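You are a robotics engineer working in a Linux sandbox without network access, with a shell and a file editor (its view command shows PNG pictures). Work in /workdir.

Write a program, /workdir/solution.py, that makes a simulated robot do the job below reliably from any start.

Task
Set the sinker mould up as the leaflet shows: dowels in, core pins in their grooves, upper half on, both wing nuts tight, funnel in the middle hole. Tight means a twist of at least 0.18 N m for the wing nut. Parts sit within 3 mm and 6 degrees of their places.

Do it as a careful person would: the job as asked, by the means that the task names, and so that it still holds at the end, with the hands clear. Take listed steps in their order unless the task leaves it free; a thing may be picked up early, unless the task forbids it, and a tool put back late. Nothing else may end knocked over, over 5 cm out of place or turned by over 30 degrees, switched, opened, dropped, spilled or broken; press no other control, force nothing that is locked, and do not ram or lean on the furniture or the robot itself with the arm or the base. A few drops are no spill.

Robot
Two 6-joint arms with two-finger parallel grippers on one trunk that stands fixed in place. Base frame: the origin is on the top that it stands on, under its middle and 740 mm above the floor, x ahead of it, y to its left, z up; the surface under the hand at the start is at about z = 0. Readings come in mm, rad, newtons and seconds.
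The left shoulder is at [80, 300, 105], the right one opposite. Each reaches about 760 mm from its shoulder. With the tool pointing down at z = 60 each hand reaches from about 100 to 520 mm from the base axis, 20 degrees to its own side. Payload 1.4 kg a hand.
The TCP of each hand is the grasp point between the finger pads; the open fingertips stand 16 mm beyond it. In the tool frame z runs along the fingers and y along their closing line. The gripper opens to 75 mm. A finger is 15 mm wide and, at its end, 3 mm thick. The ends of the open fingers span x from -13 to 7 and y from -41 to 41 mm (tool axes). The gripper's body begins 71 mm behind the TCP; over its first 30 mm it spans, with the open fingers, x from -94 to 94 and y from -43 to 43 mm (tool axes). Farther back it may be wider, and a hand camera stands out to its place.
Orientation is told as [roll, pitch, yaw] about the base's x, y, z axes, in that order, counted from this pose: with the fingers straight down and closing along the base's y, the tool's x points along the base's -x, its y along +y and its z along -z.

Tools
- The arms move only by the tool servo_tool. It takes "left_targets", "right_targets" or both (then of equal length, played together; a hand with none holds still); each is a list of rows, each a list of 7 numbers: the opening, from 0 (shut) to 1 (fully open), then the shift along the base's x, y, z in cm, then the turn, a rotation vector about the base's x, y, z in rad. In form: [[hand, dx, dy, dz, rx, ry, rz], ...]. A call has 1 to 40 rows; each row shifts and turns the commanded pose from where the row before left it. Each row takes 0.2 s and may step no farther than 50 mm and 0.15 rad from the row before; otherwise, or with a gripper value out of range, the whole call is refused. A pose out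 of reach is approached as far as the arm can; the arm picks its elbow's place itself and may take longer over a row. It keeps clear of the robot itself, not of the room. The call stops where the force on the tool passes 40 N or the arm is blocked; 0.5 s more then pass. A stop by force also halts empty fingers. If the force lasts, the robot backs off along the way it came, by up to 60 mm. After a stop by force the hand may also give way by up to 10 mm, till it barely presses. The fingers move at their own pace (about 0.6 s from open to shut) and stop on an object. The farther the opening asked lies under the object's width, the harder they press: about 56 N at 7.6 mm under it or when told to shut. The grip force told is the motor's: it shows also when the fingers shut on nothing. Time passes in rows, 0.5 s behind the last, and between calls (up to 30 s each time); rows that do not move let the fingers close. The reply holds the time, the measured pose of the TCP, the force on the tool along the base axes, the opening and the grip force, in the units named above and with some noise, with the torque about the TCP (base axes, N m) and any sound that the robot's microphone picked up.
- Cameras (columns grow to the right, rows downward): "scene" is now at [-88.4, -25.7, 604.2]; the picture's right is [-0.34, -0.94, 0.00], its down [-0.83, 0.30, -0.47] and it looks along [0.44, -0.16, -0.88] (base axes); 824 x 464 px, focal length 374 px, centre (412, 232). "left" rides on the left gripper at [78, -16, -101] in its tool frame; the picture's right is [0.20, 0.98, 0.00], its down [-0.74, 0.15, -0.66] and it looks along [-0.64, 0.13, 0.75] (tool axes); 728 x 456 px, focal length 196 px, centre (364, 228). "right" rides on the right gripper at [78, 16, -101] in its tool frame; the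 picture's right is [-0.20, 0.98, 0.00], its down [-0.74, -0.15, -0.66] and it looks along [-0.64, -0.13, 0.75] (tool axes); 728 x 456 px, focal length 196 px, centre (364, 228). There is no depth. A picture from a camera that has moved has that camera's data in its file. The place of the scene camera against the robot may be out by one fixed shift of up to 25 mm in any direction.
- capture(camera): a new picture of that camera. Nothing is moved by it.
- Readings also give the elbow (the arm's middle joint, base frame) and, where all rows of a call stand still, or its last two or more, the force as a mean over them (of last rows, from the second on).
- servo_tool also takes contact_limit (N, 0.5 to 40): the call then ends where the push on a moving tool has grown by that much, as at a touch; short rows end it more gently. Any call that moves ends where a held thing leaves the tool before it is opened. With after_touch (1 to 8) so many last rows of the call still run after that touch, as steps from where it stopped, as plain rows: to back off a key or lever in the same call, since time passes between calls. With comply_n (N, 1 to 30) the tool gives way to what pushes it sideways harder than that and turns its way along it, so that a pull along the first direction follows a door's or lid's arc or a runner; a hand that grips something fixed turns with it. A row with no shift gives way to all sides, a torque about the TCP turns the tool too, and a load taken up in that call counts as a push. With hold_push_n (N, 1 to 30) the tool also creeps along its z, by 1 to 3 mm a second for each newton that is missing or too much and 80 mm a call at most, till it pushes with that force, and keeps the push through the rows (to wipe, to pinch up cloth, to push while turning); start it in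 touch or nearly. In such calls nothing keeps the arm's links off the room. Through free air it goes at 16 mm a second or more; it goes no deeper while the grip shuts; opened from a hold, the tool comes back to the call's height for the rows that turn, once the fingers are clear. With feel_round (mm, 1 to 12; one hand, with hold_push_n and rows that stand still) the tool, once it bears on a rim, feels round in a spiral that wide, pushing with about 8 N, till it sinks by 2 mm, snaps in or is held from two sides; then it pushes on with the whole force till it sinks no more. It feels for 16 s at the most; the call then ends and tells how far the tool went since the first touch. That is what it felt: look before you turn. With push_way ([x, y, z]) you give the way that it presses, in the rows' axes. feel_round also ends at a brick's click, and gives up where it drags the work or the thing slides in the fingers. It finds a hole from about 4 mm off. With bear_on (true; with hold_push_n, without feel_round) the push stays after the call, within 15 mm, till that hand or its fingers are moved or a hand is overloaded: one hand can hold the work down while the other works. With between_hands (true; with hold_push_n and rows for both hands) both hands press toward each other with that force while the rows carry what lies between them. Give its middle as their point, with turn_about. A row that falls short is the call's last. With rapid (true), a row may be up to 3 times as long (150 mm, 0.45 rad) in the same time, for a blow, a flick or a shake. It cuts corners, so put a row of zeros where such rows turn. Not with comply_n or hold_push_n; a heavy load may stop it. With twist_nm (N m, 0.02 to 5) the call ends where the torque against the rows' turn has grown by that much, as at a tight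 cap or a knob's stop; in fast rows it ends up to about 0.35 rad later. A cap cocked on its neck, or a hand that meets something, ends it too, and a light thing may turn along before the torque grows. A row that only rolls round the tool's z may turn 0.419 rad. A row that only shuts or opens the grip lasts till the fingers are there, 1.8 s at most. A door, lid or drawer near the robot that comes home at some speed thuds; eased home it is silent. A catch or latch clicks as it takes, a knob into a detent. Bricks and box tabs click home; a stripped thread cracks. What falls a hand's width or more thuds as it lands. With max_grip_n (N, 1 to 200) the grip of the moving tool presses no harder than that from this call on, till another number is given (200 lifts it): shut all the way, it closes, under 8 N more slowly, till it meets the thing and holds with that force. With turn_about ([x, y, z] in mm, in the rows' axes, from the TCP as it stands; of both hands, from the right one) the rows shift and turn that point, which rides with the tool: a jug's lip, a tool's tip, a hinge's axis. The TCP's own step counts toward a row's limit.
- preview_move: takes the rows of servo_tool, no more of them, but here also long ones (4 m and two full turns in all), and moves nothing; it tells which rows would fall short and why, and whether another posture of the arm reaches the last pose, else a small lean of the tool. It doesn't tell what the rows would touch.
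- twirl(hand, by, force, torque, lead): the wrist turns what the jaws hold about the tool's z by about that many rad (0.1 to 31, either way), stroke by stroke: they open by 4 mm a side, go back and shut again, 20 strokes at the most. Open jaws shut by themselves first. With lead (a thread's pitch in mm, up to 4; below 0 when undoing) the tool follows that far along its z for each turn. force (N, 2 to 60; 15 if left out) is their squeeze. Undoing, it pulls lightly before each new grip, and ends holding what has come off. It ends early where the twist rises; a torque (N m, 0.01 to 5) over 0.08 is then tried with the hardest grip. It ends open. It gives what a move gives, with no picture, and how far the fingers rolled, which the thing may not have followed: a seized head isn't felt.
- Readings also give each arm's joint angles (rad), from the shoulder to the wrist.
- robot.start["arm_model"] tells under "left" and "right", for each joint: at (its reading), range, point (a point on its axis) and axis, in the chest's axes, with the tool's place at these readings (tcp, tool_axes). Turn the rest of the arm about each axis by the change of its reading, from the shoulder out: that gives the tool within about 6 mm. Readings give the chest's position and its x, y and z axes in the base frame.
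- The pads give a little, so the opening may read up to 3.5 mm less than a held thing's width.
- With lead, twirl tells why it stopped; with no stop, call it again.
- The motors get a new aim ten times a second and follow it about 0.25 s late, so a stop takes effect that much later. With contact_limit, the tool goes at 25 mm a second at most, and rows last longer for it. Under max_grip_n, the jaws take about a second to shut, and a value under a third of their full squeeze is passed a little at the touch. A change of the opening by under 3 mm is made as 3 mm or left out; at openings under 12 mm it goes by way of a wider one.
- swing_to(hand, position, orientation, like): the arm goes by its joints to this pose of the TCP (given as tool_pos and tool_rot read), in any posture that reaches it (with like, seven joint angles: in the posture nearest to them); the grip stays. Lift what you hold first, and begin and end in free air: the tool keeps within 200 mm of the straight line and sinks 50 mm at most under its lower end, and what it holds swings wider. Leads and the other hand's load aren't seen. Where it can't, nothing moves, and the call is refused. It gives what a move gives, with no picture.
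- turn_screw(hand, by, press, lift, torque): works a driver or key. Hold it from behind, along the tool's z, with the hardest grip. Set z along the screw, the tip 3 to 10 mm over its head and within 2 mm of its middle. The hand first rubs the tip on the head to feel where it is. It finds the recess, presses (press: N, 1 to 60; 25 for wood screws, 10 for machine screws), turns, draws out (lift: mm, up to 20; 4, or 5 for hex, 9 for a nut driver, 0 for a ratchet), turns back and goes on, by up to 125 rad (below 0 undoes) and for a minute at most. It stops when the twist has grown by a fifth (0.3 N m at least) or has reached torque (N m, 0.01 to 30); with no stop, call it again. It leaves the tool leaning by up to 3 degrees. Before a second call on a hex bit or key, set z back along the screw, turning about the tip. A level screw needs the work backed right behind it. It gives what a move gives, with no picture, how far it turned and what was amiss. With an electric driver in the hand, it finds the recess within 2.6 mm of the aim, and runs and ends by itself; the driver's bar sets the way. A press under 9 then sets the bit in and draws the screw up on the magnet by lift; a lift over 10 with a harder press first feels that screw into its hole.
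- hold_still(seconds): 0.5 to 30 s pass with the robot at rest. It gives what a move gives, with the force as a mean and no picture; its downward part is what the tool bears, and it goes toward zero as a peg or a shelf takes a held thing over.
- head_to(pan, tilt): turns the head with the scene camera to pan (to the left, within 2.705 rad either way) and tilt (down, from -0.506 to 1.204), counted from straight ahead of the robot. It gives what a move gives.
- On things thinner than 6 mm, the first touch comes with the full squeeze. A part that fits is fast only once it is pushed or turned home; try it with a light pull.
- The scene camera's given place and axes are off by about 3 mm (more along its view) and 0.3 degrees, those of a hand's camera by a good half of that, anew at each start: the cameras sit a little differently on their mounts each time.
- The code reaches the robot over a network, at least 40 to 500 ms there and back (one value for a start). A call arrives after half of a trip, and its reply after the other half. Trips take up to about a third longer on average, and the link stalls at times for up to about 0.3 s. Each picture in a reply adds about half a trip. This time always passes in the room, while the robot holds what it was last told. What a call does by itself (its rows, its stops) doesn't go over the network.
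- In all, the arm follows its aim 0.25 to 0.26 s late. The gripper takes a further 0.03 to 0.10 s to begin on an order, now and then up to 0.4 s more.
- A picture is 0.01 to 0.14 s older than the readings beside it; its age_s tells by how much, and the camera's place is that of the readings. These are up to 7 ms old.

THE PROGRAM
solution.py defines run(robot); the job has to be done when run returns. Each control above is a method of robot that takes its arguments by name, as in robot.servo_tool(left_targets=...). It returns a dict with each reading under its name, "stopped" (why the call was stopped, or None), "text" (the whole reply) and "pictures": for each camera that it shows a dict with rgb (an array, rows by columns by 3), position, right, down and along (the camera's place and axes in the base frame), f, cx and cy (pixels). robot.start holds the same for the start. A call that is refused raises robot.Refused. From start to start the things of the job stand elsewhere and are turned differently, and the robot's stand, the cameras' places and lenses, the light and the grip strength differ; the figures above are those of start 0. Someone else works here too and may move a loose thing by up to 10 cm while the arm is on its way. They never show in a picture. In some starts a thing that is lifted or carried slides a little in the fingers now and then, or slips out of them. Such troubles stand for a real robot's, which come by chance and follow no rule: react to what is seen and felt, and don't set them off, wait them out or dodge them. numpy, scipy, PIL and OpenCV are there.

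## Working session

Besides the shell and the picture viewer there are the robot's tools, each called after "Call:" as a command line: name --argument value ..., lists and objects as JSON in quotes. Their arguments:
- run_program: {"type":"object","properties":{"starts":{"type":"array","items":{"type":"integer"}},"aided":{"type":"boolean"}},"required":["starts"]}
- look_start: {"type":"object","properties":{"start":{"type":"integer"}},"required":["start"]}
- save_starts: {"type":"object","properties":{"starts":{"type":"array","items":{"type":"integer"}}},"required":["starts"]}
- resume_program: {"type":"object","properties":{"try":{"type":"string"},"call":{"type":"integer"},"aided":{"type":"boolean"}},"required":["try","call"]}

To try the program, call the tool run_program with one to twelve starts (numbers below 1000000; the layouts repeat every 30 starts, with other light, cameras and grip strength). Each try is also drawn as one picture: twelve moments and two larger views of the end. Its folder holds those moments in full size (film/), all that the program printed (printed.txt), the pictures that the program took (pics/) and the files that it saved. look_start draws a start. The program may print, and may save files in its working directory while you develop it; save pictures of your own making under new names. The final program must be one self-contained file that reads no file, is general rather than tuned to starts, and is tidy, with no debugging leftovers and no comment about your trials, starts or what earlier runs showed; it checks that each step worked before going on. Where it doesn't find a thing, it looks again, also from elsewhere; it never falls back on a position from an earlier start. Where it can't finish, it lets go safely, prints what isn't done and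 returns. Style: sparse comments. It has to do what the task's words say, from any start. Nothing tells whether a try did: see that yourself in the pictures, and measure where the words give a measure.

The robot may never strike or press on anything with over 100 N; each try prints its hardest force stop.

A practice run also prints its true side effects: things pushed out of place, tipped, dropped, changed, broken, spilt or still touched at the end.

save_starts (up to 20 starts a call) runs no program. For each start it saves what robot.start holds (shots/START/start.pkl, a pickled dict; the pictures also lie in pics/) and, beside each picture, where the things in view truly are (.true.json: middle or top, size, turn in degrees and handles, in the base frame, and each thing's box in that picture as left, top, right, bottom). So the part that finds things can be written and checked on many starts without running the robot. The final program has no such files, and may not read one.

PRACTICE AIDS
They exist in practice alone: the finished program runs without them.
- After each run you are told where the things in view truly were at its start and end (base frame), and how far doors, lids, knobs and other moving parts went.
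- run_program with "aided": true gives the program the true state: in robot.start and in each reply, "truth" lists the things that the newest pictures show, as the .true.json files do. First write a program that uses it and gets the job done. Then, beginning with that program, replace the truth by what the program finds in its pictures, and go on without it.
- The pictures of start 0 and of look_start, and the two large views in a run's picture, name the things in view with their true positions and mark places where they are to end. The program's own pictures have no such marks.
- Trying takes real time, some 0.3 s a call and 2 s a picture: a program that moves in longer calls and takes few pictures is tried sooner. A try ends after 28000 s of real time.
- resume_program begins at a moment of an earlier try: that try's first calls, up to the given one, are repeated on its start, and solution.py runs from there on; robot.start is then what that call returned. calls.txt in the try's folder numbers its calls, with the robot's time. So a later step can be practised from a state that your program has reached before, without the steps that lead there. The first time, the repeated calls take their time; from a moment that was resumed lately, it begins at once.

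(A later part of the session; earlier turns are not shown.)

```bash
cd /workdir; python3 -c "
import json,pickle
for s in range(20):
    d=json.load(open(f'shots/{s}/pics/000_scene.true.json'))
    st=pickle.load(open(f'shots/{s}/start.pkl','rb'))
    print('---',s, st['head pan, tilt'], st['pictures']['scene']['position'], st['pictures']['scene']['f'], st['pictures']['left']['f'], st['left_tool_pos'], st['right_tool_pos'])
    for t in d['things']:
        print('  ',t['name'],t['centre'],t['size'],t['yaw'],t['tilt'],t['foot_top_z'], {k:v for k,v in t.items() if k not in ('name','centre','size','yaw','tilt','foot_top_z','box')} or '')
"
```

```text
--- 0 [-0.346, 1.082] [-88.4 -25.7 604.2] 374.5 195.8 [398.9, 296.6, 112.0] [399.2, -296.6, 118.8]
   core pin [267.0, 210.0, 28.0] [14.0, 14.0, 83.0] -90.0 90 [21.0, 35.0] 
   core pin [267.0, 160.0, 28.0] [14.0, 14.0, 83.0] -90.0 90 [21.0, 35.0] 
   core pin [382.0, 210.0, 28.0] [14.0, 14.0, 83.0] -90.0 90 [21.0, 35.0] 
   core pin [382.0, 160.0, 28.0] [14.0, 14.0, 83.0] -90.0 90 [21.0, 35.0] 
   steel dowel [355.0, -141.0, 28.0] [12.0, 12.0, 28.0] 32.0 0 [14.0, 42.0] 
   steel dowel [220.0, -281.0, 6.0] [12.0, 12.0, 28.0] 180.0 90 [-2.0, 14.0] 
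   upper mould half [405.0, 0.0, 30.0] [198.0, 56.0, 18.0] -90.0 0 [21.0, 39.0] 
   pouring funnel [306.0, -172.0, 33.0] [38.0, 38.0, 38.0] 29.0 0 [14.0, 52.0] 
   wing nut [357.0, -291.0, 8.0] [39.0, 16.0, 21.0] -91.0 90 [0.0, 16.0] 
   wing nut [299.0, -241.0, 22.0] [39.0, 16.0, 21.0] -115.0 90 [14.0, 30.0] 
   casting board [340.0, 0.0, 14.0] [530.0, 300.0, 28.0] -90.0 0 [0.0, 28.0] 
   sinker mould [266.0, 0.0, 49.0] [236.0, 104.0, 70.0] -90.0 0 [14.0, 84.0] 
   mould leaflet [622.0, -29.0, 133.0] [420.0, 193.0, 265.0] -88.0 0 [0.0, 265.0] 
--- 1 [0.155, 1.107] [-87.   11.3 602.4] 310.8 195.8 [396.5, 296.9, 111.0] [400.3, -296.3, 116.9]
   core pin [217.0, 210.0, 28.0] [14.0, 14.0, 83.0] -90.0 90 [21.0, 35.0] 
   core pin [217.0, 160.0, 28.0] [14.0, 14.0, 83.0] -90.0 90 [21.0, 35.0] 
   core pin [332.0, 210.0, 28.0] [14.0, 14.0, 83.0] -90.0 90 [21.0, 35.0] 
   core pin [332.0, 160.0, 28.0] [14.0, 14.0, 83.0] -90.0 90 [21.0, 35.0] 
   steel dowel [398.0, -280.0, 14.0] [12.0, 12.0, 28.0] -172.0 0 [0.0, 28.0] 
   steel dowel [295.0, -134.0, 28.0] [12.0, 12.0, 28.0] -177.0 0 [14.0, 42.0] 
   upper mould half [355.0, 0.0, 30.0] [198.0, 56.0, 18.0] -90.0 0 [21.0, 39.0] 
   pouring funnel [271.0, -214.0, 33.0] [38.0, 38.0, 38.0] -64.0 0 [14.0, 52.0] 
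   wing nut [419.0, -249.0, 22.0] [39.0, 16.0, 21.0] 171.0 90 [14.0, 30.0] 
   wing nut [126.0, -195.0, 8.0] [39.0, 16.0, 21.0] -57.0 90 [-6.0, 21.0] 
   mould leaflet [565.0, 9.0, 133.0] [420.0, 193.0, 265.0] -92.0 0 [0.0, 265.0] 
   casting board [290.0, 0.0, 14.0] [530.0, 300.0, 28.0] -90.0 0 [0.0, 28.0] 
   sinker mould [216.0, 0.0, 49.0] [236.0, 104.0, 70.0] -90.0 0 [14.0, 84.0] 
--- 2 [-0.323, 0.962] [-78.1 -27.4 614. ] 300.7 195.8 [398.6, 295.9, 111.5] [399.0, -296.2, 119.0]
   core pin [267.0, 210.0, 28.0] [14.0, 14.0, 83.0] -90.0 90 [21.0, 35.0] 
   core pin [267.0, 160.0, 28.0] [14.0, 14.0, 83.0] -90.0 90 [21.0, 35.0] 
   core pin [382.0, 210.0, 28.0] [14.0, 14.0, 83.0] -90.0 90 [21.0, 35.0] 
   core pin [382.0, 160.0, 28.0] [14.0, 14.0, 83.0] -90.0 90 [21.0, 35.0] 
   steel dowel [468.0, -141.0, 28.0] [12.0, 12.0, 28.0] 94.0 0 [14.0, 42.0] 
   steel dowel [437.0, -138.0, 28.0] [12.0, 12.0, 28.0] 53.0 0 [14.0, 42.0] 
   upper mould half [405.0, 0.0, 30.0] [198.0, 56.0, 18.0] -90.0 0 [21.0, 39.0] 
   pouring funnel [301.0, -241.0, 33.0] [38.0, 38.0, 38.0] -50.0 0 [14.0, 52.0] 
   wing nut [169.0, -120.0, 7.0] [39.0, 16.0, 21.0] -139.0 122 [-5.0, 20.0] 
   wing nut [480.0, -196.0, 22.0] [39.0, 16.0, 21.0] -8.0 90 [14.0, 30.0] 
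   casting board [340.0, 0.0, 14.0] [530.0, 300.0, 28.0] -90.0 0 [0.0, 28.0] 
   sinker mould [266.0, 0.0, 49.0] [236.0, 104.0, 70.0] -90.0 0 [14.0, 84.0] 
   mould leaflet [628.0, 27.0, 133.0] [420.0, 193.0, 265.0] -89.0 0 [0.0, 265.0] 
--- 3 [-0.079, 0.859] [-66.3  -7.3 623.2] 340.0 195.8 [398.8, 296.8, 111.9] [398.8, -296.6, 118.7]
   core pin [267.0, 260.0, 28.0] [14.0, 14.0, 83.0] -90.0 90 [21.0, 35.0] 
   core pin [267.0, 210.0, 28.0] [14.0, 14.0, 83.0] -90.0 90 [21.0, 35.0] 
   core pin [382.0, 260.0, 28.0] [14.0, 14.0, 83.0] -90.0 90 [21.0, 35.0] 
   core pin [382.0, 210.0, 28.0] [14.0, 14.0, 83.0] -90.0 90 [21.0, 35.0] 
   steel dowel [373.0, -245.0, 14.0] [12.0, 12.0, 28.0] 123.0 0 [0.0, 28.0] 
   steel dowel [461.0, -137.0, 28.0] [12.0, 12.0, 28.0] 157.0 0 [14.0, 42.0] 
   upper mould half [405.0, 50.0, 30.0] [198.0, 56.0, 18.0] -90.0 0 [21.0, 39.0] 
   pouring funnel [484.0, 14.0, 33.0] [38.0, 38.0, 38.0] 164.0 0 [14.0, 52.0] 
   wing nut [172.0, -104.0, 9.0] [39.0, 16.0, 21.0] 4.0 81 [-7.0, 25.0] 
   wing nut [183.0, -218.0, 11.0] [39.0, 16.0, 21.0] 176.0 70 [-9.0, 30.0] 
   casting board [340.0, 50.0, 14.0] [530.0, 300.0, 28.0] -90.0 0 [0.0, 28.0] 
   sinker mould [266.0, 50.0, 49.0] [236.0, 104.0, 70.0] -90.0 0 [14.0, 84.0] 
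   mould leaflet [632.0, 61.0, 133.0] [420.0, 193.0, 265.0] -90.0 0 [0.0, 265.0] 
--- 4 [0.019, 1.065] [-82.4   1.5 605.6] 326.2 195.8 [399.1, 296.6, 102.6] [398.4, -298.9, 119.0]
   core pin [267.0, 210.0, 28.0] [14.0, 14.0, 83.0] -90.0 90 [21.0, 35.0] 
   core pin [267.0, 160.0, 28.0] [14.0, 14.0, 83.0] -90.0 90 [21.0, 35.0] 
   core pin [382.0, 210.0, 28.0] [14.0, 14.0, 83.0] -90.0 90 [21.0, 35.0] 
   core pin [382.0, 160.0, 28.0] [14.0, 14.0, 83.0] -90.0 90 [21.0, 35.0] 
   steel dowel [500.0, -238.0, 14.0] [12.0, 12.0, 28.0] -174.0 0 [0.0, 28.0] 
   steel dowel [313.0, -242.0, 28.0] [12.0, 12.0, 28.0] -21.0 0 [14.0, 42.0] 
   upper mould half [405.0, 0.0, 30.0] [198.0, 56.0, 18.0] -90.0 0 [21.0, 39.0] 
   pouring funnel [281.0, -290.0, 19.0] [38.0, 38.0, 38.0] 173.0 0 [0.0, 38.0] 
   wing nut [479.0, -115.0, 22.0] [39.0, 16.0, 21.0] -89.0 90 [14.0, 30.0] 
   wing nut [416.0, -234.0, 22.0] [39.0, 16.0, 21.0] -8.0 90 [14.0, 30.0] 
   casting board [340.0, 0.0, 14.0] [530.0, 300.0, 28.0] -90.0 0 [0.0, 28.0] 
   sinker mould [266.0, 0.0, 49.0] [236.0, 104.0, 70.0] -90.0 0 [14.0, 84.0] 
   mould leaflet [618.0, 25.0, 133.0] [420.0, 193.0, 265.0] -92.0 0 [0.0, 265.0] 
--- 5 [-0.033, 0.976] [-74.8  -2.8 612.8] 332.3 195.8 [397.1, 297.0, 118.4] [398.6, -296.3, 119.0]
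   core pin [267.0, 210.0, 28.0] [14.0, 14.0, 83.0] -90.0 90 [21.0, 35.0] 
   core pin [267.0, 160.0, 28.0] [14.0, 14.0, 83.0] -90.0 90 [21.0, 35.0] 
   core pin [382.0, 210.0, 28.0] [14.0, 14.0, 83.0] -90.0 90 [21.0, 35.0] 
   core pin [382.0, 160.0, 28.0] [14.0, 14.0, 83.0] -90.0 90 [21.0, 35.0] 
   steel dowel [169.0, -234.0, 14.0] [12.0, 12.0, 28.0] -50.0 0 [0.0, 28.0] 
   steel dowel [467.0, -180.0, 28.0] [12.0, 12.0, 28.0] -78.0 0 [14.0, 42.0] 
   upper mould half [405.0, 0.0, 30.0] [198.0, 56.0, 18.0] -90.0 0 [21.0, 39.0] 
   pouring funnel [388.0, -246.0, 33.0] [38.0, 38.0, 38.0] 14.0 0 [14.0, 52.0] 
   wing nut [241.0, -258.0, 22.0] [39.0, 16.0, 21.0] -20.0 90 [14.0, 30.0] 
   wing nut [163.0, -133.0, 8.0] [39.0, 16.0, 21.0] 56.0 90 [0.0, 16.0] 
   casting board [340.0, 0.0, 14.0] [530.0, 300.0, 28.0] -90.0 0 [0.0, 28.0] 
   sinker mould [266.0, 0.0, 49.0] [236.0, 104.0, 70.0] -90.0 0 [14.0, 84.0] 
   mould leaflet [613.0, -1.0, 133.0] [420.0, 193.0, 265.0] -87.0 0 [0.0, 265.0] 
--- 6 [0.103, 1.002] [-77.4   8.5 610.6] 314.5 195.8 [396.6, 296.6, 106.0] [400.1, -296.1, 116.4]
   core pin [267.0, 210.0, 28.0] [14.0, 14.0, 83.0] -90.0 90 [21.0, 35.0] 
   core pin [267.0, 160.0, 28.0] [14.0, 14.0, 83.0] -90.0 90 [21.0, 35.0] 
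   core pin [382.0, 210.0, 28.0] [14.0, 14.0, 83.0] -90.0 90 [21.0, 35.0] 
   core pin [382.0, 160.0, 28.0] [14.0, 14.0, 83.0] -90.0 90 [21.0, 35.0] 
   steel dowel [165.0, -206.0, 14.0] [12.0, 12.0, 28.0] 103.0 0 [0.0, 28.0] 
   steel dowel [373.0, -284.0, 14.0] [12.0, 12.0, 28.0] -7.0 0 [0.0, 28.0] 
   upper mould half [405.0, 0.0, 30.0] [198.0, 56.0, 18.0] -90.0 0 [21.0, 39.0] 
   pouring funnel [296.0, -251.0, 33.0] [38.0, 38.0, 38.0] 177.0 0 [14.0, 52.0] 
   wing nut [475.0, -176.0, 22.0] [39.0, 16.0, 21.0] -136.0 90 [8.0, 35.0] 
   wing nut [486.0, -112.0, 22.0] [39.0, 16.0, 21.0] -86.0 90 [8.0, 35.0] 
   casting board [340.0, 0.0, 14.0] [530.0, 300.0, 28.0] -90.0 0 [0.0, 28.0] 
   sinker mould [266.0, 0.0, 49.0] [236.0, 104.0, 70.0] -90.0 0 [14.0, 84.0] 
   mould leaflet [618.0, -1.0, 133.0] [420.0, 193.0, 265.0] -90.0 0 [0.0, 265.0] 
--- 7 [-0.426, 1.133] [-94.9 -29.6 600.5] 340.1 195.8 [398.5, 296.4, 112.0] [398.0, -296.7, 118.6]
   core pin [217.0, 210.0, 28.0] [14.0, 14.0, 83.0] -90.0 90 [21.0, 35.0] 
   core pin [217.0, 160.0, 28.0] [14.0, 14.0, 83.0] -90.0 90 [21.0, 35.0] 
   core pin [332.0, 210.0, 28.0] [14.0, 14.0, 83.0] -90.0 90 [21.0, 35.0] 
   core pin [332.0, 160.0, 28.0] [14.0, 14.0, 83.0] -90.0 90 [21.0, 35.0] 
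   steel dowel [428.0, -215.0, 28.0] [12.0, 12.0, 28.0] 57.0 0 [14.0, 42.0] 
   steel dowel [340.0, -278.0, 14.0] [12.0, 12.0, 28.0] -35.0 0 [0.0, 28.0] 
   upper mould half [355.0, 0.0, 30.0] [198.0, 56.0, 18.0] -90.0 0 [21.0, 39.0] 
   pouring funnel [279.0, -316.0, 19.0] [38.0, 38.0, 38.0] 69.0 0 [0.0, 38.0] 
   wing nut [241.0, -238.0, 22.0] [39.0, 16.0, 21.0] -145.0 90 [14.0, 30.0] 
   wing nut [300.0, -174.0, 22.0] [39.0, 16.0, 21.0] -176.0 90 [8.0, 35.0] 
   mould leaflet [569.0, -16.0, 133.0] [420.0, 193.0, 265.0] -88.0 0 [0.0, 265.0] 
   casting board [290.0, 0.0, 14.0] [530.0, 300.0, 28.0] -90.0 0 [0.0, 28.0] 
   sinker mould [216.0, 0.0, 49.0] [236.0, 104.0, 70.0] -90.0 0 [14.0, 84.0] 
--- 8 [0.099, 1.018] [-78.6   8.1 609.4] 309.3 195.8 [398.4, 296.3, 123.9] [398.1, -296.3, 124.7]
   core pin [267.0, 210.0, 28.0] [14.0, 14.0, 83.0] -90.0 90 [21.0, 35.0] 
   core pin [267.0, 160.0, 28.0] [14.0, 14.0, 83.0] -90.0 90 [21.0, 35.0] 
   core pin [382.0, 210.0, 28.0] [14.0, 14.0, 83.0] -90.0 90 [21.0, 35.0] 
   core pin [382.0, 160.0, 28.0] [14.0, 14.0, 83.0] -90.0 90 [21.0, 35.0] 
   steel dowel [370.0, -241.0, 28.0] [12.0, 12.0, 28.0] 0.0 0 [14.0, 42.0] 
   steel dowel [352.0, -278.0, 14.0] [12.0, 12.0, 28.0] 126.0 0 [0.0, 28.0] 
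   upper mould half [405.0, 0.0, 30.0] [198.0, 56.0, 18.0] -90.0 0 [21.0, 39.0] 
   pouring funnel [450.0, -214.0, 33.0] [38.0, 38.0, 38.0] 178.0 3 [13.0, 54.0] 
   wing nut [333.0, -218.0, 22.0] [39.0, 16.0, 21.0] -106.0 90 [8.0, 35.0] 
   wing nut [316.0, -293.0, 8.0] [39.0, 16.0, 21.0] 93.0 90 [0.0, 16.0] 
   casting board [340.0, 0.0, 14.0] [530.0, 300.0, 28.0] -90.0 0 [0.0, 28.0] 
   mould leaflet [607.0, 41.0, 133.0] [420.0, 193.0, 265.0] -91.0 0 [0.0, 265.0] 
   sinker mould [266.0, 0.0, 49.0] [236.0, 104.0, 70.0] -90.0 0 [14.0, 84.0] 
--- 9 [-0.34, 0.911] [-74.9 -30.1 618.5] 298.9 195.8 [397.8, 296.1, 113.1] [397.5, -295.8, 120.3]
   core pin [267.0, 210.0, 28.0] [14.0, 14.0, 83.0] -90.0 90 [21.0, 35.0] 
   core pin [267.0, 160.0, 28.0] [14.0, 14.0, 83.0] -90.0 90 [21.0, 35.0] 
   core pin [382.0, 210.0, 28.0] [14.0, 14.0, 83.0] -90.0 90 [21.0, 35.0] 
   core pin [382.0, 160.0, 28.0] [14.0, 14.0, 83.0] -90.0 90 [21.0, 35.0] 
   steel dowel [468.0, -90.0, 28.0] [12.0, 12.0, 28.0] -151.0 0 [14.0, 42.0] 
   steel dowel [394.0, -315.0, 14.0] [12.0, 12.0, 28.0] -140.0 0 [0.0, 28.0] 
   upper mould half [405.0, 0.0, 30.0] [198.0, 56.0, 18.0] -90.0 0 [21.0, 39.0] 
   pouring funnel [474.0, 38.0, 33.0] [38.0, 38.0, 38.0] -52.0 0 [14.0, 52.0] 
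   wing nut [417.0, -262.0, 22.0] [39.0, 16.0, 21.0] -176.0 90 [8.0, 35.0] 
   wing nut [498.0, -169.0, 10.0] [39.0, 16.0, 21.0] -100.0 72 [-7.0, 28.0] 
   casting board [340.0, 0.0, 14.0] [530.0, 300.0, 28.0] -90.0 0 [0.0, 28.0] 
   sinker mould [266.0, 0.0, 49.0] [236.0, 104.0, 70.0] -90.0 0 [14.0, 84.0] 
   mould leaflet [626.0, -3.0, 133.0] [420.0, 193.0, 265.0] -90.0 0 [0.0, 265.0] 
--- 10 [0.183, 1.07] [-84.1  14.1 605.1] 354.6 195.8 [395.3, 296.5, 116.2] [398.3, -296.4, 119.1]
   core pin [267.0, 210.0, 28.0] [14.0, 14.0, 83.0] -90.0 90 [21.0, 35.0] 
   core pin [267.0, 160.0, 28.0] [14.0, 14.0, 83.0] -90.0 90 [21.0, 35.0] 
   core pin [382.0, 210.0, 28.0] [14.0, 14.0, 83.0] -90.0 90 [21.0, 35.0] 
   core pin [382.0, 160.0, 28.0] [14.0, 14.0, 83.0] -90.0 90 [21.0, 35.0] 
   steel dowel [361.0, -314.0, 14.0] [12.0, 12.0, 28.0] -75.0 0 [0.0, 28.0] 
   steel dowel [156.0, -193.0, 14.0] [12.0, 12.0, 28.0] 147.0 0 [0.0, 28.0] 
   upper mould half [405.0, 0.0, 30.0] [198.0, 56.0, 18.0] -90.0 0 [21.0, 39.0] 
   pouring funnel [206.0, -283.0, 19.0] [38.0, 38.0, 38.0] -175.0 0 [0.0, 38.0] 
   wing nut [201.0, -158.0, 22.0] [39.0, 16.0, 21.0] 22.0 90 [14.0, 30.0] 
   wing nut [315.0, -250.0, 22.0] [39.0, 16.0, 21.0] -61.0 90 [14.0, 30.0] 
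   casting board [340.0, 0.0, 14.0] [530.0, 300.0, 28.0] -90.0 0 [0.0, 28.0] 
   sinker mould [266.0, 0.0, 49.0] [236.0, 104.0, 70.0] -90.0 0 [14.0, 84.0] 
   mould leaflet [605.0, 4.0, 133.0] [420.0, 193.0, 265.0] -90.0 0 [0.0, 265.0] 
--- 11 [-0.183, 0.997] [-77.9 -15.2 611. ] 294.3 195.8 [398.2, 296.5, 111.8] [398.6, -296.5, 119.1]
   core pin [267.0, 210.0, 28.0] [14.0, 14.0, 83.0] -90.0 90 [21.0, 35.0] 
   core pin [267.0, 160.0, 28.0] [14.0, 14.0, 83.0] -90.0 90 [21.0, 35.0] 
   core pin [382.0, 210.0, 28.0] [14.0, 14.0, 83.0] -90.0 90 [21.0, 35.0] 
   core pin [382.0, 160.0, 28.0] [14.0, 14.0, 83.0] -90.0 90 [21.0, 35.0] 
   steel dowel [502.0, -104.0, 14.0] [12.0, 12.0, 28.0] 44.0 0 [0.0, 28.0] 
   steel dowel [339.0, -324.0, 14.0] [12.0, 12.0, 28.0] -171.0 0 [0.0, 28.0] 
   upper mould half [405.0, 0.0, 30.0] [198.0, 56.0, 18.0] -90.0 0 [21.0, 39.0] 
   pouring funnel [433.0, -141.0, 33.0] [38.0, 38.0, 38.0] 126.0 0 [14.0, 52.0] 
   wing nut [297.0, -306.0, 8.0] [39.0, 16.0, 21.0] -109.0 90 [0.0, 16.0] 
   wing nut [466.0, -244.0, 22.0] [39.0, 16.0, 21.0] -18.0 90 [14.0, 30.0] 
   casting board [340.0, 0.0, 14.0] [530.0, 300.0, 28.0] -90.0 0 [0.0, 28.0] 
   sinker mould [266.0, 0.0, 49.0] [236.0, 104.0, 70.0] -90.0 0 [14.0, 84.0] 
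   mould leaflet [623.0, 4.0, 133.0] [420.0, 193.0, 265.0] -90.0 0 [0.0, 265.0] 
--- 12 [0.016, 1.059] [-81.9   1.3 606. ] 336.6 195.8 [397.3, 296.4, 113.2] [399.2, -296.0, 119.0]
   core pin [217.0, 210.0, 28.0] [14.0, 14.0, 83.0] -90.0 90 [21.0, 35.0] 
   core pin [217.0, 160.0, 28.0] [14.0, 14.0, 83.0] -90.0 90 [21.0, 35.0] 
   core pin [332.0, 210.0, 28.0] [14.0, 14.0, 83.0] -90.0 90 [21.0, 35.0] 
   core pin [332.0, 160.0, 28.0] [14.0, 14.0, 83.0] -90.0 90 [21.0, 35.0] 
   steel dowel [317.0, -272.0, 14.0] [12.0, 12.0, 28.0] 36.0 0 [0.0, 28.0] 
   steel dowel [366.0, -281.0, 6.0] [12.0, 12.0, 28.0] 180.0 90 [0.0, 12.0] 
   upper mould half [355.0, 0.0, 30.0] [198.0, 56.0, 18.0] -90.0 0 [21.0, 39.0] 
   pouring funnel [437.0, 40.0, 33.0] [38.0, 38.0, 38.0] -85.0 0 [14.0, 52.0] 
   wing nut [437.0, -240.0, 22.0] [39.0, 16.0, 21.0] -1.0 90 [14.0, 30.0] 
   wing nut [438.0, -85.0, 22.0] [39.0, 16.0, 21.0] 25.0 90 [14.0, 30.0] 
   casting board [290.0, 0.0, 14.0] [530.0, 300.0, 28.0] -90.0 0 [0.0, 28.0] 
   mould leaflet [570.0, 0.0, 133.0] [420.0, 193.0, 265.0] -90.0 0 [0.0, 265.0] 
   sinker mould [216.0, 0.0, 49.0] [236.0, 104.0, 70.0] -90.0 0 [14.0, 84.0] 
--- 13 [-0.182, 0.991] [-77.6 -15.1 611.4] 317.0 195.8 [396.8, 296.5, 111.9] [398.1, -296.4, 118.9]
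   core pin [267.0, 210.0, 28.0] [14.0, 14.0, 83.0] -90.0 90 [21.0, 35.0] 
   core pin [267.0, 160.0, 28.0] [14.0, 14.0, 83.0] -90.0 90 [21.0, 35.0] 
   core pin [382.0, 210.0, 28.0] [14.0, 14.0, 83.0] -90.0 90 [21.0, 35.0] 
   core pin [382.0, 160.0, 28.0] [14.0, 14.0, 83.0] -90.0 90 [21.0, 35.0] 
   steel dowel [198.0, -214.0, 28.0] [12.0, 12.0, 28.0] 144.0 0 [14.0, 42.0] 
   steel dowel [235.0, -295.0, 14.0] [12.0, 12.0, 28.0] -140.0 0 [0.0, 28.0] 
   upper mould half [405.0, 0.0, 30.0] [198.0, 56.0, 18.0] -90.0 0 [21.0, 39.0] 
   pouring funnel [397.0, -139.0, 33.0] [38.0, 38.0, 38.0] 4.0 0 [14.0, 52.0] 
   wing nut [443.0, -272.0, 11.0] [39.0, 16.0, 21.0] 153.0 72 [-9.0, 30.0] 
   wing nut [359.0, -281.0, 9.0] [39.0, 16.0, 21.0] -129.0 80 [-7.0, 25.0] 
   mould leaflet [627.0, -93.0, 133.0] [420.0, 193.0, 265.0] -91.0 0 [0.0, 265.0] 
   casting board [340.0, 0.0, 14.0] [530.0, 300.0, 28.0] -90.0 0 [0.0, 28.0] 
   sinker mould [266.0, 0.0, 49.0] [236.0, 104.0, 70.0] -90.0 0 [14.0, 84.0] 
--- 14 [-0.024, 0.983] [-75.4  -2.1 612.2] 360.8 195.8 [397.9, 296.7, 101.3] [398.8, -296.3, 116.0]
   core pin [267.0, 210.0, 28.0] [14.0, 14.0, 83.0] -90.0 90 [21.0, 35.0] 
   core pin [267.0, 160.0, 28.0] [14.0, 14.0, 83.0] -90.0 90 [21.0, 35.0] 
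   core pin [382.0, 210.0, 28.0] [14.0, 14.0, 83.0] -90.0 90 [21.0, 35.0] 
   core pin [382.0, 160.0, 28.0] [14.0, 14.0, 83.0] -90.0 90 [21.0, 35.0] 
   steel dowel [429.0, -292.0, 14.0] [12.0, 12.0, 28.0] 120.0 0 [0.0, 28.0] 
   steel dowel [364.0, -213.0, 28.0] [12.0, 12.0, 28.0] 123.0 0 [14.0, 42.0] 
   upper mould half [405.0, 0.0, 30.0] [198.0, 56.0, 18.0] -90.0 0 [21.0, 39.0] 
   pouring funnel [355.0, -302.0, 19.0] [38.0, 38.0, 38.0] 64.0 0 [0.0, 38.0] 
   wing nut [465.0, 43.0, 22.0] [39.0, 16.0, 21.0] 53.0 90 [14.0, 30.0] 
   wing nut [251.0, -260.0, 22.0] [39.0, 16.0, 21.0] 91.0 90 [14.0, 30.0] 
   casting board [340.0, 0.0, 14.0] [530.0, 300.0, 28.0] -90.0 0 [0.0, 28.0] 
   sinker mould [266.0, 0.0, 49.0] [236.0, 104.0, 70.0] -90.0 0 [14.0, 84.0] 
   mould leaflet [613.0, 24.0, 133.0] [420.0, 193.0, 265.0] -91.0 0 [0.0, 265.0] 
--- 15 [0.147, 1.012] [-78.7  12.  609.7] 294.3 195.8 [397.4, 296.7, 115.8] [395.2, -296.5, 122.7]
   core pin [267.0, 210.0, 28.0] [14.0, 14.0, 83.0] -90.0 90 [21.0, 35.0] 
   core pin [267.0, 160.0, 28.0] [14.0, 14.0, 83.0] -90.0 90 [21.0, 35.0] 
   core pin [382.0, 210.0, 28.0] [14.0, 14.0, 83.0] -90.0 90 [21.0, 35.0] 
   core pin [382.0, 160.0, 28.0] [14.0, 14.0, 83.0] -90.0 90 [21.0, 35.0] 
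   steel dowel [411.0, -251.0, 28.0] [12.0, 12.0, 28.0] 124.0 0 [14.0, 42.0] 
   steel dowel [150.0, -164.0, 14.0] [12.0, 12.0, 28.0] -162.0 0 [0.0, 28.0] 
   upper mould half [405.0, 0.0, 30.0] [198.0, 56.0, 18.0] -90.0 0 [21.0, 39.0] 
   pouring funnel [311.0, -293.0, 19.0] [38.0, 38.0, 38.0] 118.0 0 [0.0, 38.0] 
   wing nut [486.0, -4.0, 22.0] [39.0, 16.0, 21.0] -38.0 90 [8.0, 35.0] 
   wing nut [504.0, -208.0, 11.0] [39.0, 16.0, 21.0] 101.0 180 [0.0, 21.0] 
   casting board [340.0, 0.0, 14.0] [530.0, 300.0, 28.0] -90.0 0 [0.0, 28.0] 
   sinker mould [266.0, 0.0, 49.0] [236.0, 104.0, 70.0] -90.0 0 [14.0, 84.0] 
   mould leaflet [620.0, 0.0, 133.0] [420.0, 193.0, 265.0] -90.0 0 [0.0, 265.0] 
--- 16 [0.103, 1.044] [-80.9   8.1 607.2] 313.8 195.8 [396.9, 296.2, 118.8] [398.6, -296.5, 118.9]
   core pin [267.0, 210.0, 28.0] [14.0, 14.0, 83.0] -90.0 90 [21.0, 35.0] 
   core pin [267.0, 160.0, 28.0] [14.0, 14.0, 83.0] -90.0 90 [21.0, 35.0] 
   core pin [382.0, 210.0, 28.0] [14.0, 14.0, 83.0] -90.0 90 [21.0, 35.0] 
   core pin [382.0, 160.0, 28.0] [14.0, 14.0, 83.0] -90.0 90 [21.0, 35.0] 
   steel dowel [467.0, -212.0, 28.0] [12.0, 12.0, 28.0] -19.0 0 [14.0, 42.0] 
   steel dowel [170.0, -204.0, 14.0] [12.0, 12.0, 28.0] 160.0 0 [0.0, 28.0] 
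   upper mould half [405.0, 0.0, 30.0] [198.0, 56.0, 18.0] -90.0 0 [21.0, 39.0] 
   pouring funnel [268.0, -295.0, 19.0] [38.0, 38.0, 38.0] -71.0 0 [0.0, 38.0] 
   wing nut [464.0, -129.0, 22.0] [39.0, 16.0, 21.0] -47.0 90 [14.0, 30.0] 
   wing nut [176.0, -123.0, 8.0] [39.0, 16.0, 21.0] -77.0 90 [0.0, 16.0] 
   mould leaflet [609.0, -57.0, 133.0] [420.0, 193.0, 265.0] -89.0 0 [0.0, 265.0] 
   casting board [340.0, 0.0, 14.0] [530.0, 300.0, 28.0] -90.0 0 [0.0, 28.0] 
   sinker mould [266.0, 0.0, 49.0] [236.0, 104.0, 70.0] -90.0 0 [14.0, 84.0] 
--- 17 [-0.26, 0.963] [-76.7 -22.1 613.9] 288.7 195.8 [399.1, 296.1, 110.6] [399.2, -296.2, 117.5]
   core pin [267.0, 260.0, 28.0] [14.0, 14.0, 83.0] -90.0 90 [21.0, 35.0] 
   core pin [267.0, 210.0, 28.0] [14.0, 14.0, 83.0] -90.0 90 [21.0, 35.0] 
   core pin [382.0, 260.0, 28.0] [14.0, 14.0, 83.0] -90.0 90 [21.0, 35.0] 
   core pin [382.0, 210.0, 28.0] [14.0, 14.0, 83.0] -90.0 90 [21.0, 35.0] 
   steel dowel [469.0, -22.0, 28.0] [12.0, 12.0, 28.0] -25.0 0 [14.0, 42.0] 
   steel dowel [171.0, -135.0, 14.0] [12.0, 12.0, 28.0] 131.0 0 [0.0, 28.0] 
   upper mould half [405.0, 50.0, 30.0] [198.0, 56.0, 18.0] -90.0 0 [21.0, 39.0] 
   pouring funnel [266.0, -249.0, 14.0] [38.0, 38.0, 38.0] 5.0 65 [-11.0, 40.0] 
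   wing nut [461.0, -84.0, 22.0] [39.0, 16.0, 21.0] 104.0 90 [14.0, 30.0] 
   wing nut [187.0, -229.0, 8.0] [39.0, 16.0, 21.0] 33.0 90 [0.0, 16.0] 
   casting board [340.0, 50.0, 14.0] [530.0, 300.0, 28.0] -90.0 0 [0.0, 28.0] 
   sinker mould [266.0, 50.0, 49.0] [236.0, 104.0, 70.0] -90.0 0 [14.0, 84.0] 
   mould leaflet [614.0, 22.0, 133.0] [420.0, 193.0, 265.0] -88.0 0 [0.0, 265.0] 
--- 18 [0.066, 1.201] [-95.1   4.3 595.8] 278.9 195.8 [397.8, 296.3, 111.6] [398.9, -296.3, 117.9]
   core pin [217.0, 160.0, 28.0] [14.0, 14.0, 83.0] -90.0 90 [21.0, 35.0] 
   core pin [217.0, 110.0, 28.0] [14.0, 14.0, 83.0] -90.0 90 [21.0, 35.0] 
   core pin [332.0, 160.0, 28.0] [14.0, 14.0, 83.0] -90.0 90 [21.0, 35.0] 
   core pin [332.0, 110.0, 28.0] [14.0, 14.0, 83.0] -90.0 90 [21.0, 35.0] 
   steel dowel [127.0, -229.0, 14.0] [12.0, 12.0, 28.0] 23.0 0 [0.0, 28.0] 
   steel dowel [388.0, -312.0, 28.0] [12.0, 12.0, 28.0] 65.0 0 [14.0, 42.0] 
   upper mould half [355.0, -50.0, 30.0] [198.0, 56.0, 18.0] -90.0 0 [21.0, 39.0] 
   pouring funnel [433.0, -213.0, 33.0] [38.0, 38.0, 38.0] -136.0 0 [14.0, 52.0] 
   wing nut [244.0, -363.0, 8.0] [39.0, 16.0, 21.0] 154.0 90 [0.0, 16.0] 
   wing nut [121.0, -172.0, 8.0] [39.0, 16.0, 21.0] -174.0 90 [-6.0, 21.0] 
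   casting board [290.0, -50.0, 14.0] [530.0, 300.0, 28.0] -90.0 0 [0.0, 28.0] 
   mould leaflet [577.0, -53.0, 133.0] [420.0, 193.0, 265.0] -90.0 0 [0.0, 265.0] 
   sinker mould [216.0, -50.0, 49.0] [236.0, 104.0, 70.0] -90.0 0 [14.0, 84.0] 
--- 19 [0.003, 1.026] [-7.910e+01  4.000e-01  6.086e+02] 360.4 195.8 [397.6, 295.7, 125.5] [397.8, -296.8, 126.4]
   core pin [267.0, 210.0, 28.0] [14.0, 14.0, 83.0] -90.0 90 [21.0, 35.0] 
   core pin [267.0, 160.0, 28.0] [14.0, 14.0, 83.0] -90.0 90 [21.0, 35.0] 
   core pin [382.0, 210.0, 28.0] [14.0, 14.0, 83.0] -90.0 90 [21.0, 35.0] 
   core pin [382.0, 160.0, 28.0] [14.0, 14.0, 83.0] -90.0 90 [21.0, 35.0] 
   steel dowel [164.0, -214.0, 14.0] [12.0, 12.0, 28.0] -46.0 0 [0.0, 28.0] 
   steel dowel [308.0, -148.0, 28.0] [12.0, 12.0, 28.0] -16.0 0 [14.0, 42.0] 
   upper mould half [405.0, 0.0, 30.0] [198.0, 56.0, 18.0] -90.0 0 [21.0, 39.0] 
   pouring funnel [359.0, -176.0, 33.0] [38.0, 38.0, 38.0] 12.0 0 [14.0, 52.0] 
   wing nut [404.0, -281.0, 9.0] [39.0, 16.0, 21.0] -136.0 80 [-7.0, 25.0] 
   wing nut [475.0, -233.0, 22.0] [39.0, 16.0, 21.0] -28.0 90 [14.0, 30.0] 
   mould leaflet [629.0, 68.0, 133.0] [420.0, 193.0, 265.0] -90.0 0 [0.0, 265.0] 
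   casting board [340.0, 0.0, 14.0] [530.0, 300.0, 28.0] -90.0 0 [0.0, 28.0] 
   sinker mould [266.0, 0.0, 49.0] [236.0, 104.0, 70.0] -90.0 0 [14.0, 84.0] 
```

Call:
save_starts --starts '[20,21,22,23,24,25,26,27,28,29]'

```text
shots/20: start.pkl, pics/000_scene.true.json, pics/000_right.true.json, pics/000_left.true.json
shots/21: start.pkl, pics/000_scene.true.json, pics/000_right.true.json, pics/000_left.true.json
shots/22: start.pkl, pics/000_scene.true.json, pics/000_right.true.json, pics/000_left.true.json
shots/23: start.pkl, pics/000_scene.true.json, pics/000_right.true.json, pics/000_left.true.json
shots/24: start.pkl, pics/000_scene.true.json, pics/000_right.true.json, pics/000_left.true.json
shots/25: start.pkl, pics/000_scene.true.json, pics/000_right.true.json, pics/000_left.true.json
shots/26: start.pkl, pics/000_scene.true.json, pics/000_right.true.json, pics/000_left.true.json
shots/27: start.pkl, pics/000_scene.true.json, pics/000_right.true.json, pics/000_left.true.json
shots/28: start.pkl, pics/000_scene.true.json, pics/000_right.true.json, pics/000_left.true.json
shots/29: start.pkl, pics/000_scene.true.json, pics/000_right.true.json, pics/000_left.true.json
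```

```bash
cd /workdir; python3 -c "
import json,pickle
for s in range(20,30):
    d=json.load(open(f'shots/{s}/pics/000_scene.true.json'))
    st=pickle.load(open(f'shots/{s}/start.pkl','rb'))
    print('---',s, st['head pan, tilt'], st['pictures']['scene']['f'])
    for t in d['things']:
        if t['name'] in ('core pin','upper mould half','sinker mould'): continue
        print('  ',t['name'],t['centre'],t['yaw'],t['tilt'],t['foot_top_z'])
"
python3 -c "
import cv2,numpy as np,pickle
ims=[]
for s in range(12):
    st=pickle.load(open(f'shots/{s}/start.pkl','rb'))
    im=st['pictures']['scene']['rgb'][:,:,::-1]
    ims.append(cv2.resize(im[0:340,120:700],None,fx=1.0,fy=1.0))
cv2.imwrite('pics/m0.png',np.vstack([np.hstack(ims[i*3:i*3+3]) for i in range(4)]))
"
```

```text
--- 20 [0.009, 0.997] 320.8
   steel dowel [330.0, -216.0, 14.0] -179.0 0 [0.0, 28.0]
   steel dowel [385.0, -203.0, 14.0] -140.0 0 [0.0, 28.0]
   pouring funnel [450.0, -47.0, 33.0] 135.0 0 [14.0, 52.0]
   wing nut [175.0, -107.0, 8.0] -139.0 90 [0.0, 16.0]
   wing nut [266.0, -183.0, 8.0] -165.0 90 [0.0, 16.0]
   casting board [340.0, 100.0, 14.0] -90.0 0 [0.0, 28.0]
   mould leaflet [626.0, 4.0, 133.0] -92.0 0 [0.0, 265.0]
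--- 21 [-0.588, 1.093] 321.3
   steel dowel [179.0, 41.0, 14.0] -125.0 0 [0.0, 28.0]
   steel dowel [209.0, -335.0, 28.0] 99.0 0 [14.0, 42.0]
   pouring funnel [486.0, -226.0, 33.0] -108.0 0 [14.0, 52.0]
   wing nut [512.0, -79.0, 8.0] -128.0 90 [-6.0, 21.0]
   wing nut [298.0, -411.0, 8.0] -17.0 90 [0.0, 16.0]
   casting board [340.0, -100.0, 14.0] -90.0 0 [0.0, 28.0]
   mould leaflet [628.0, -163.0, 133.0] -91.0 0 [0.0, 265.0]
--- 22 [-0.056, 1.014] 358.4
   steel dowel [209.0, -139.0, 28.0] -100.0 0 [14.0, 42.0]
   steel dowel [452.0, -256.0, 28.0] 40.0 0 [14.0, 42.0]
   pouring funnel [488.0, -128.0, 33.0] 90.0 0 [14.0, 52.0]
   wing nut [241.0, -280.0, 11.0] 163.0 0 [0.0, 21.0]
   wing nut [330.0, -161.0, 22.0] 51.0 90 [14.0, 30.0]
   casting board [340.0, 0.0, 14.0] -90.0 0 [0.0, 28.0]
   mould leaflet [625.0, -6.0, 133.0] -89.0 0 [0.0, 265.0]
--- 23 [-0.346, 0.993] 370.7
   steel dowel [210.0, -177.0, 28.0] -174.0 0 [14.0, 42.0]
   steel dowel [408.0, -279.0, 14.0] 94.0 0 [0.0, 28.0]
   pouring funnel [168.0, -198.0, 19.0] 81.0 0 [0.0, 38.0]
   wing nut [367.0, -219.0, 22.0] -94.0 90 [14.0, 30.0]
   wing nut [268.0, -290.0, 8.0] 120.0 90 [0.0, 16.0]
   casting board [340.0, 0.0, 14.0] -90.0 0 [0.0, 28.0]
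   mould leaflet [612.0, -3.0, 133.0] -90.0 0 [0.0, 265.0]
--- 24 [-0.134, 0.923] 334.9
   steel dowel [183.0, -224.0, 14.0] -148.0 0 [0.0, 28.0]
   steel dowel [256.0, -308.0, 14.0] -114.0 0 [0.0, 28.0]
   pouring funnel [343.0, -217.0, 33.0] -34.0 0 [14.0, 52.0]
   wing nut [476.0, -161.0, 22.0] -42.0 90 [14.0, 30.0]
   wing nut [409.0, -293.0, 8.0] -90.0 90 [0.0, 16.0]
   casting board [340.0, 0.0, 14.0] -90.0 0 [0.0, 28.0]
   mould leaflet [620.0, 0.0, 133.0] -90.0 0 [0.0, 265.0]
--- 25 [-0.014, 1.133] 283.2
   steel dowel [322.0, -278.0, 14.0] 84.0 0 [0.0, 28.0]
   steel dowel [429.0, -197.0, 28.0] -79.0 0 [14.0, 42.0]
   pouring funnel [170.0, -197.0, 19.0] -33.0 0 [0.0, 38.0]
   wing nut [476.0, 1.0, 22.0] -24.0 90 [14.0, 30.0]
   wing nut [341.0, -223.0, 11.0] -133.0 71 [-9.0, 30.0]
   casting board [340.0, 50.0, 14.0] -90.0 0 [0.0, 28.0]
   mould leaflet [618.0, 42.0, 133.0] -92.0 0 [0.0, 265.0]
--- 26 [0.066, 1.023] 379.4
   steel dowel [413.0, -148.0, 28.0] -156.0 0 [14.0, 42.0]
   steel dowel [464.0, -144.0, 28.0] -3.0 0 [14.0, 42.0]
   pouring funnel [201.0, -81.0, 33.0] -74.0 0 [14.0, 52.0]
   wing nut [193.0, -145.0, 22.0] 20.0 90 [14.0, 30.0]
   wing nut [358.0, -204.0, 8.0] 90.0 90 [0.0, 16.0]
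   casting board [340.0, 100.0, 14.0] -90.0 0 [0.0, 28.0]
   mould leaflet [618.0, 57.0, 133.0] -93.0 0 [0.0, 265.0]
--- 27 [0.12, 1.082] 375.2
   steel dowel [194.0, -218.0, 28.0] -32.0 0 [14.0, 42.0]
   steel dowel [156.0, -117.0, 14.0] 76.0 0 [0.0, 28.0]
   pouring funnel [469.0, -208.0, 33.0] -5.0 0 [14.0, 52.0]
   wing nut [383.0, -280.0, 8.0] -24.0 90 [0.0, 16.0]
   wing nut [482.0, -75.0, 22.0] -119.0 90 [14.0, 30.0]
   casting board [340.0, 0.0, 14.0] -90.0 0 [0.0, 28.0]
   mould leaflet [616.0, -4.0, 133.0] -90.0 0 [0.0, 265.0]
--- 28 [-0.365, 0.942] 321.9
   steel dowel [363.0, -172.0, 28.0] -66.0 0 [14.0, 42.0]
   steel dowel [191.0, -134.0, 28.0] -125.0 0 [14.0, 42.0]
   pouring funnel [457.0, -286.0, 14.0] 16.0 67 [-18.0, 47.0]
   wing nut [365.0, -294.0, 8.0] 175.0 90 [0.0, 16.0]
   wing nut [488.0, 34.0, 22.0] 134.0 90 [14.0, 30.0]
   casting board [340.0, 0.0, 14.0] -90.0 0 [0.0, 28.0]
   mould leaflet [620.0, 0.0, 133.0] -90.0 0 [0.0, 265.0]
--- 29 [0.08, 1.056] 334.1
   steel dowel [482.0, 31.0, 28.0] 82.0 0 [14.0, 42.0]
   steel dowel [462.0, -159.0, 28.0] 100.0 0 [14.0, 42.0]
   pouring funnel [349.0, -187.0, 33.0] 16.0 0 [14.0, 52.0]
   wing nut [333.0, -294.0, 8.0] 54.0 90 [0.0, 16.0]
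   wing nut [450.0, -255.0, 22.0] 135.0 90 [14.0, 30.0]
   casting board [340.0, 0.0, 14.0] -90.0 0 [0.0, 28.0]
   mould leaflet [613.0, 11.0, 133.0] -92.0 0 [0.0, 265.0]
```

View /workdir/pics/m0.png

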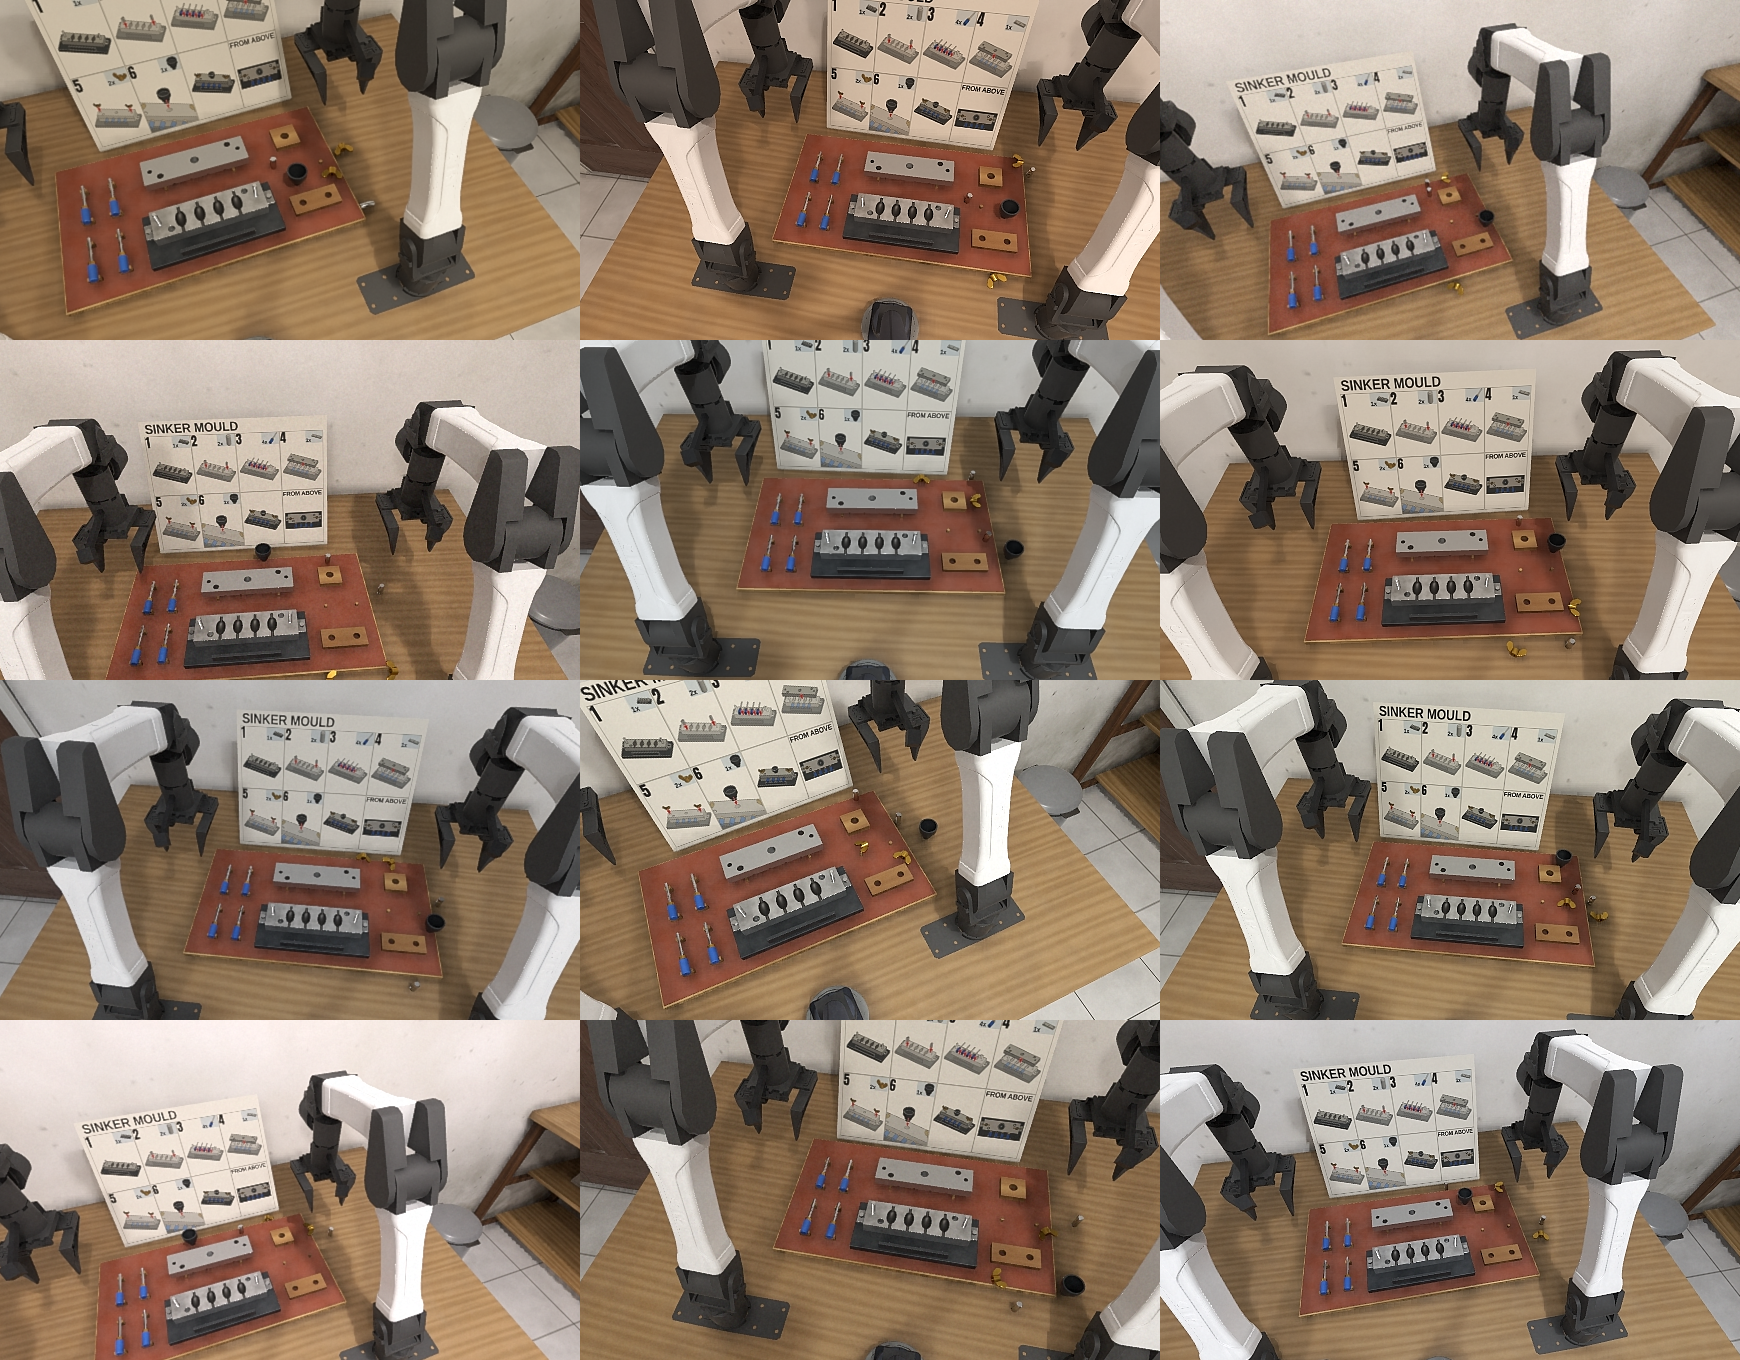

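```bash
cd /workdir; cat > solution.py <<'EOF'
import numpy as np, time
from scipy.spatial.transform import Rotation as Rot
def run(robot):
    st = robot.start
    print(st.keys())
    print([m for m in dir(robot) if not m.startswith('_')])
    def show(r):
        print(r['text'], list(r.get('pictures', {}).keys()))
    def go(hand, r, pos, rpy, op=1.0):
        p0 = np.array(r[hand+'_tool_pos']); R0 = Rot.from_euler('xyz', r[hand+'_tool_rot'])
        d = np.array(pos) - p0; w = (Rot.from_euler('xyz', rpy) * R0.inv()).as_rotvec()
        n = int(max(np.linalg.norm(d)/25, np.linalg.norm(w)/0.1, 1)) + 1
        rows = [[op, *(d/10/n), *(w/n)] for _ in range(n)] + [[op,0,0,0,0,0,0]]*2
        r = robot.servo_tool(**{hand+'_targets': [[float(x) for x in row] for row in rows]})
        print('->', hand, pos, rpy); show(r)
        return r
    r = st
    r = robot.head_to(pan=0.0, tilt=0.7); show(r)
    r = go('right', r, [399,-296,200], [0,0,0])
    r = go('right', r, [400,-100,200], [0,-0.6,0])
    r = go('right', r, [480,-120,190], [0,-0.8,0])
    r = go('right', r, [480,-20,190], [0,-0.8,0])
    r = go('right', r, [480,70,190], [0,-0.8,0])
    r = go('right', r, [480,70,120], [0,-0.8,0])
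    r = go('right', r, [480,-20,120], [0,-0.8,0])
    r = go('right', r, [480,-120,120], [0,-0.8,0])
    r = go('right', r, [330,-60,140], [0,0,0])
    r = go('right', r, [330,0,110], [0,0,0])
    r = go('right', r, [280,-70,110], [0,0,0])
    r = go('right', r, [280,70,110], [0,0,0])
    r = go('right', r, [440,0,80], [0,0,0])
    r = go('right', r, [400,-200,120], [0,0,0])
    r = go('right', r, [370,-285,45], [0,0,0])
    r = go('right', r, [370,-285,100], [0,0,0])
    r = go('right', r, [320,-180,80], [0,0,0])
    r = go('left', r, [300,200,120], [0,0,0])
    r = go('left', r, [290,185,60], [0,0,0])
    r = go('left', r, [290,185,120], [0,0,0])
    r = robot.capture(camera='left'); show(r)
    r = robot.hold_still(seconds=1); show(r)
EOF
```

```text
(no output)
```

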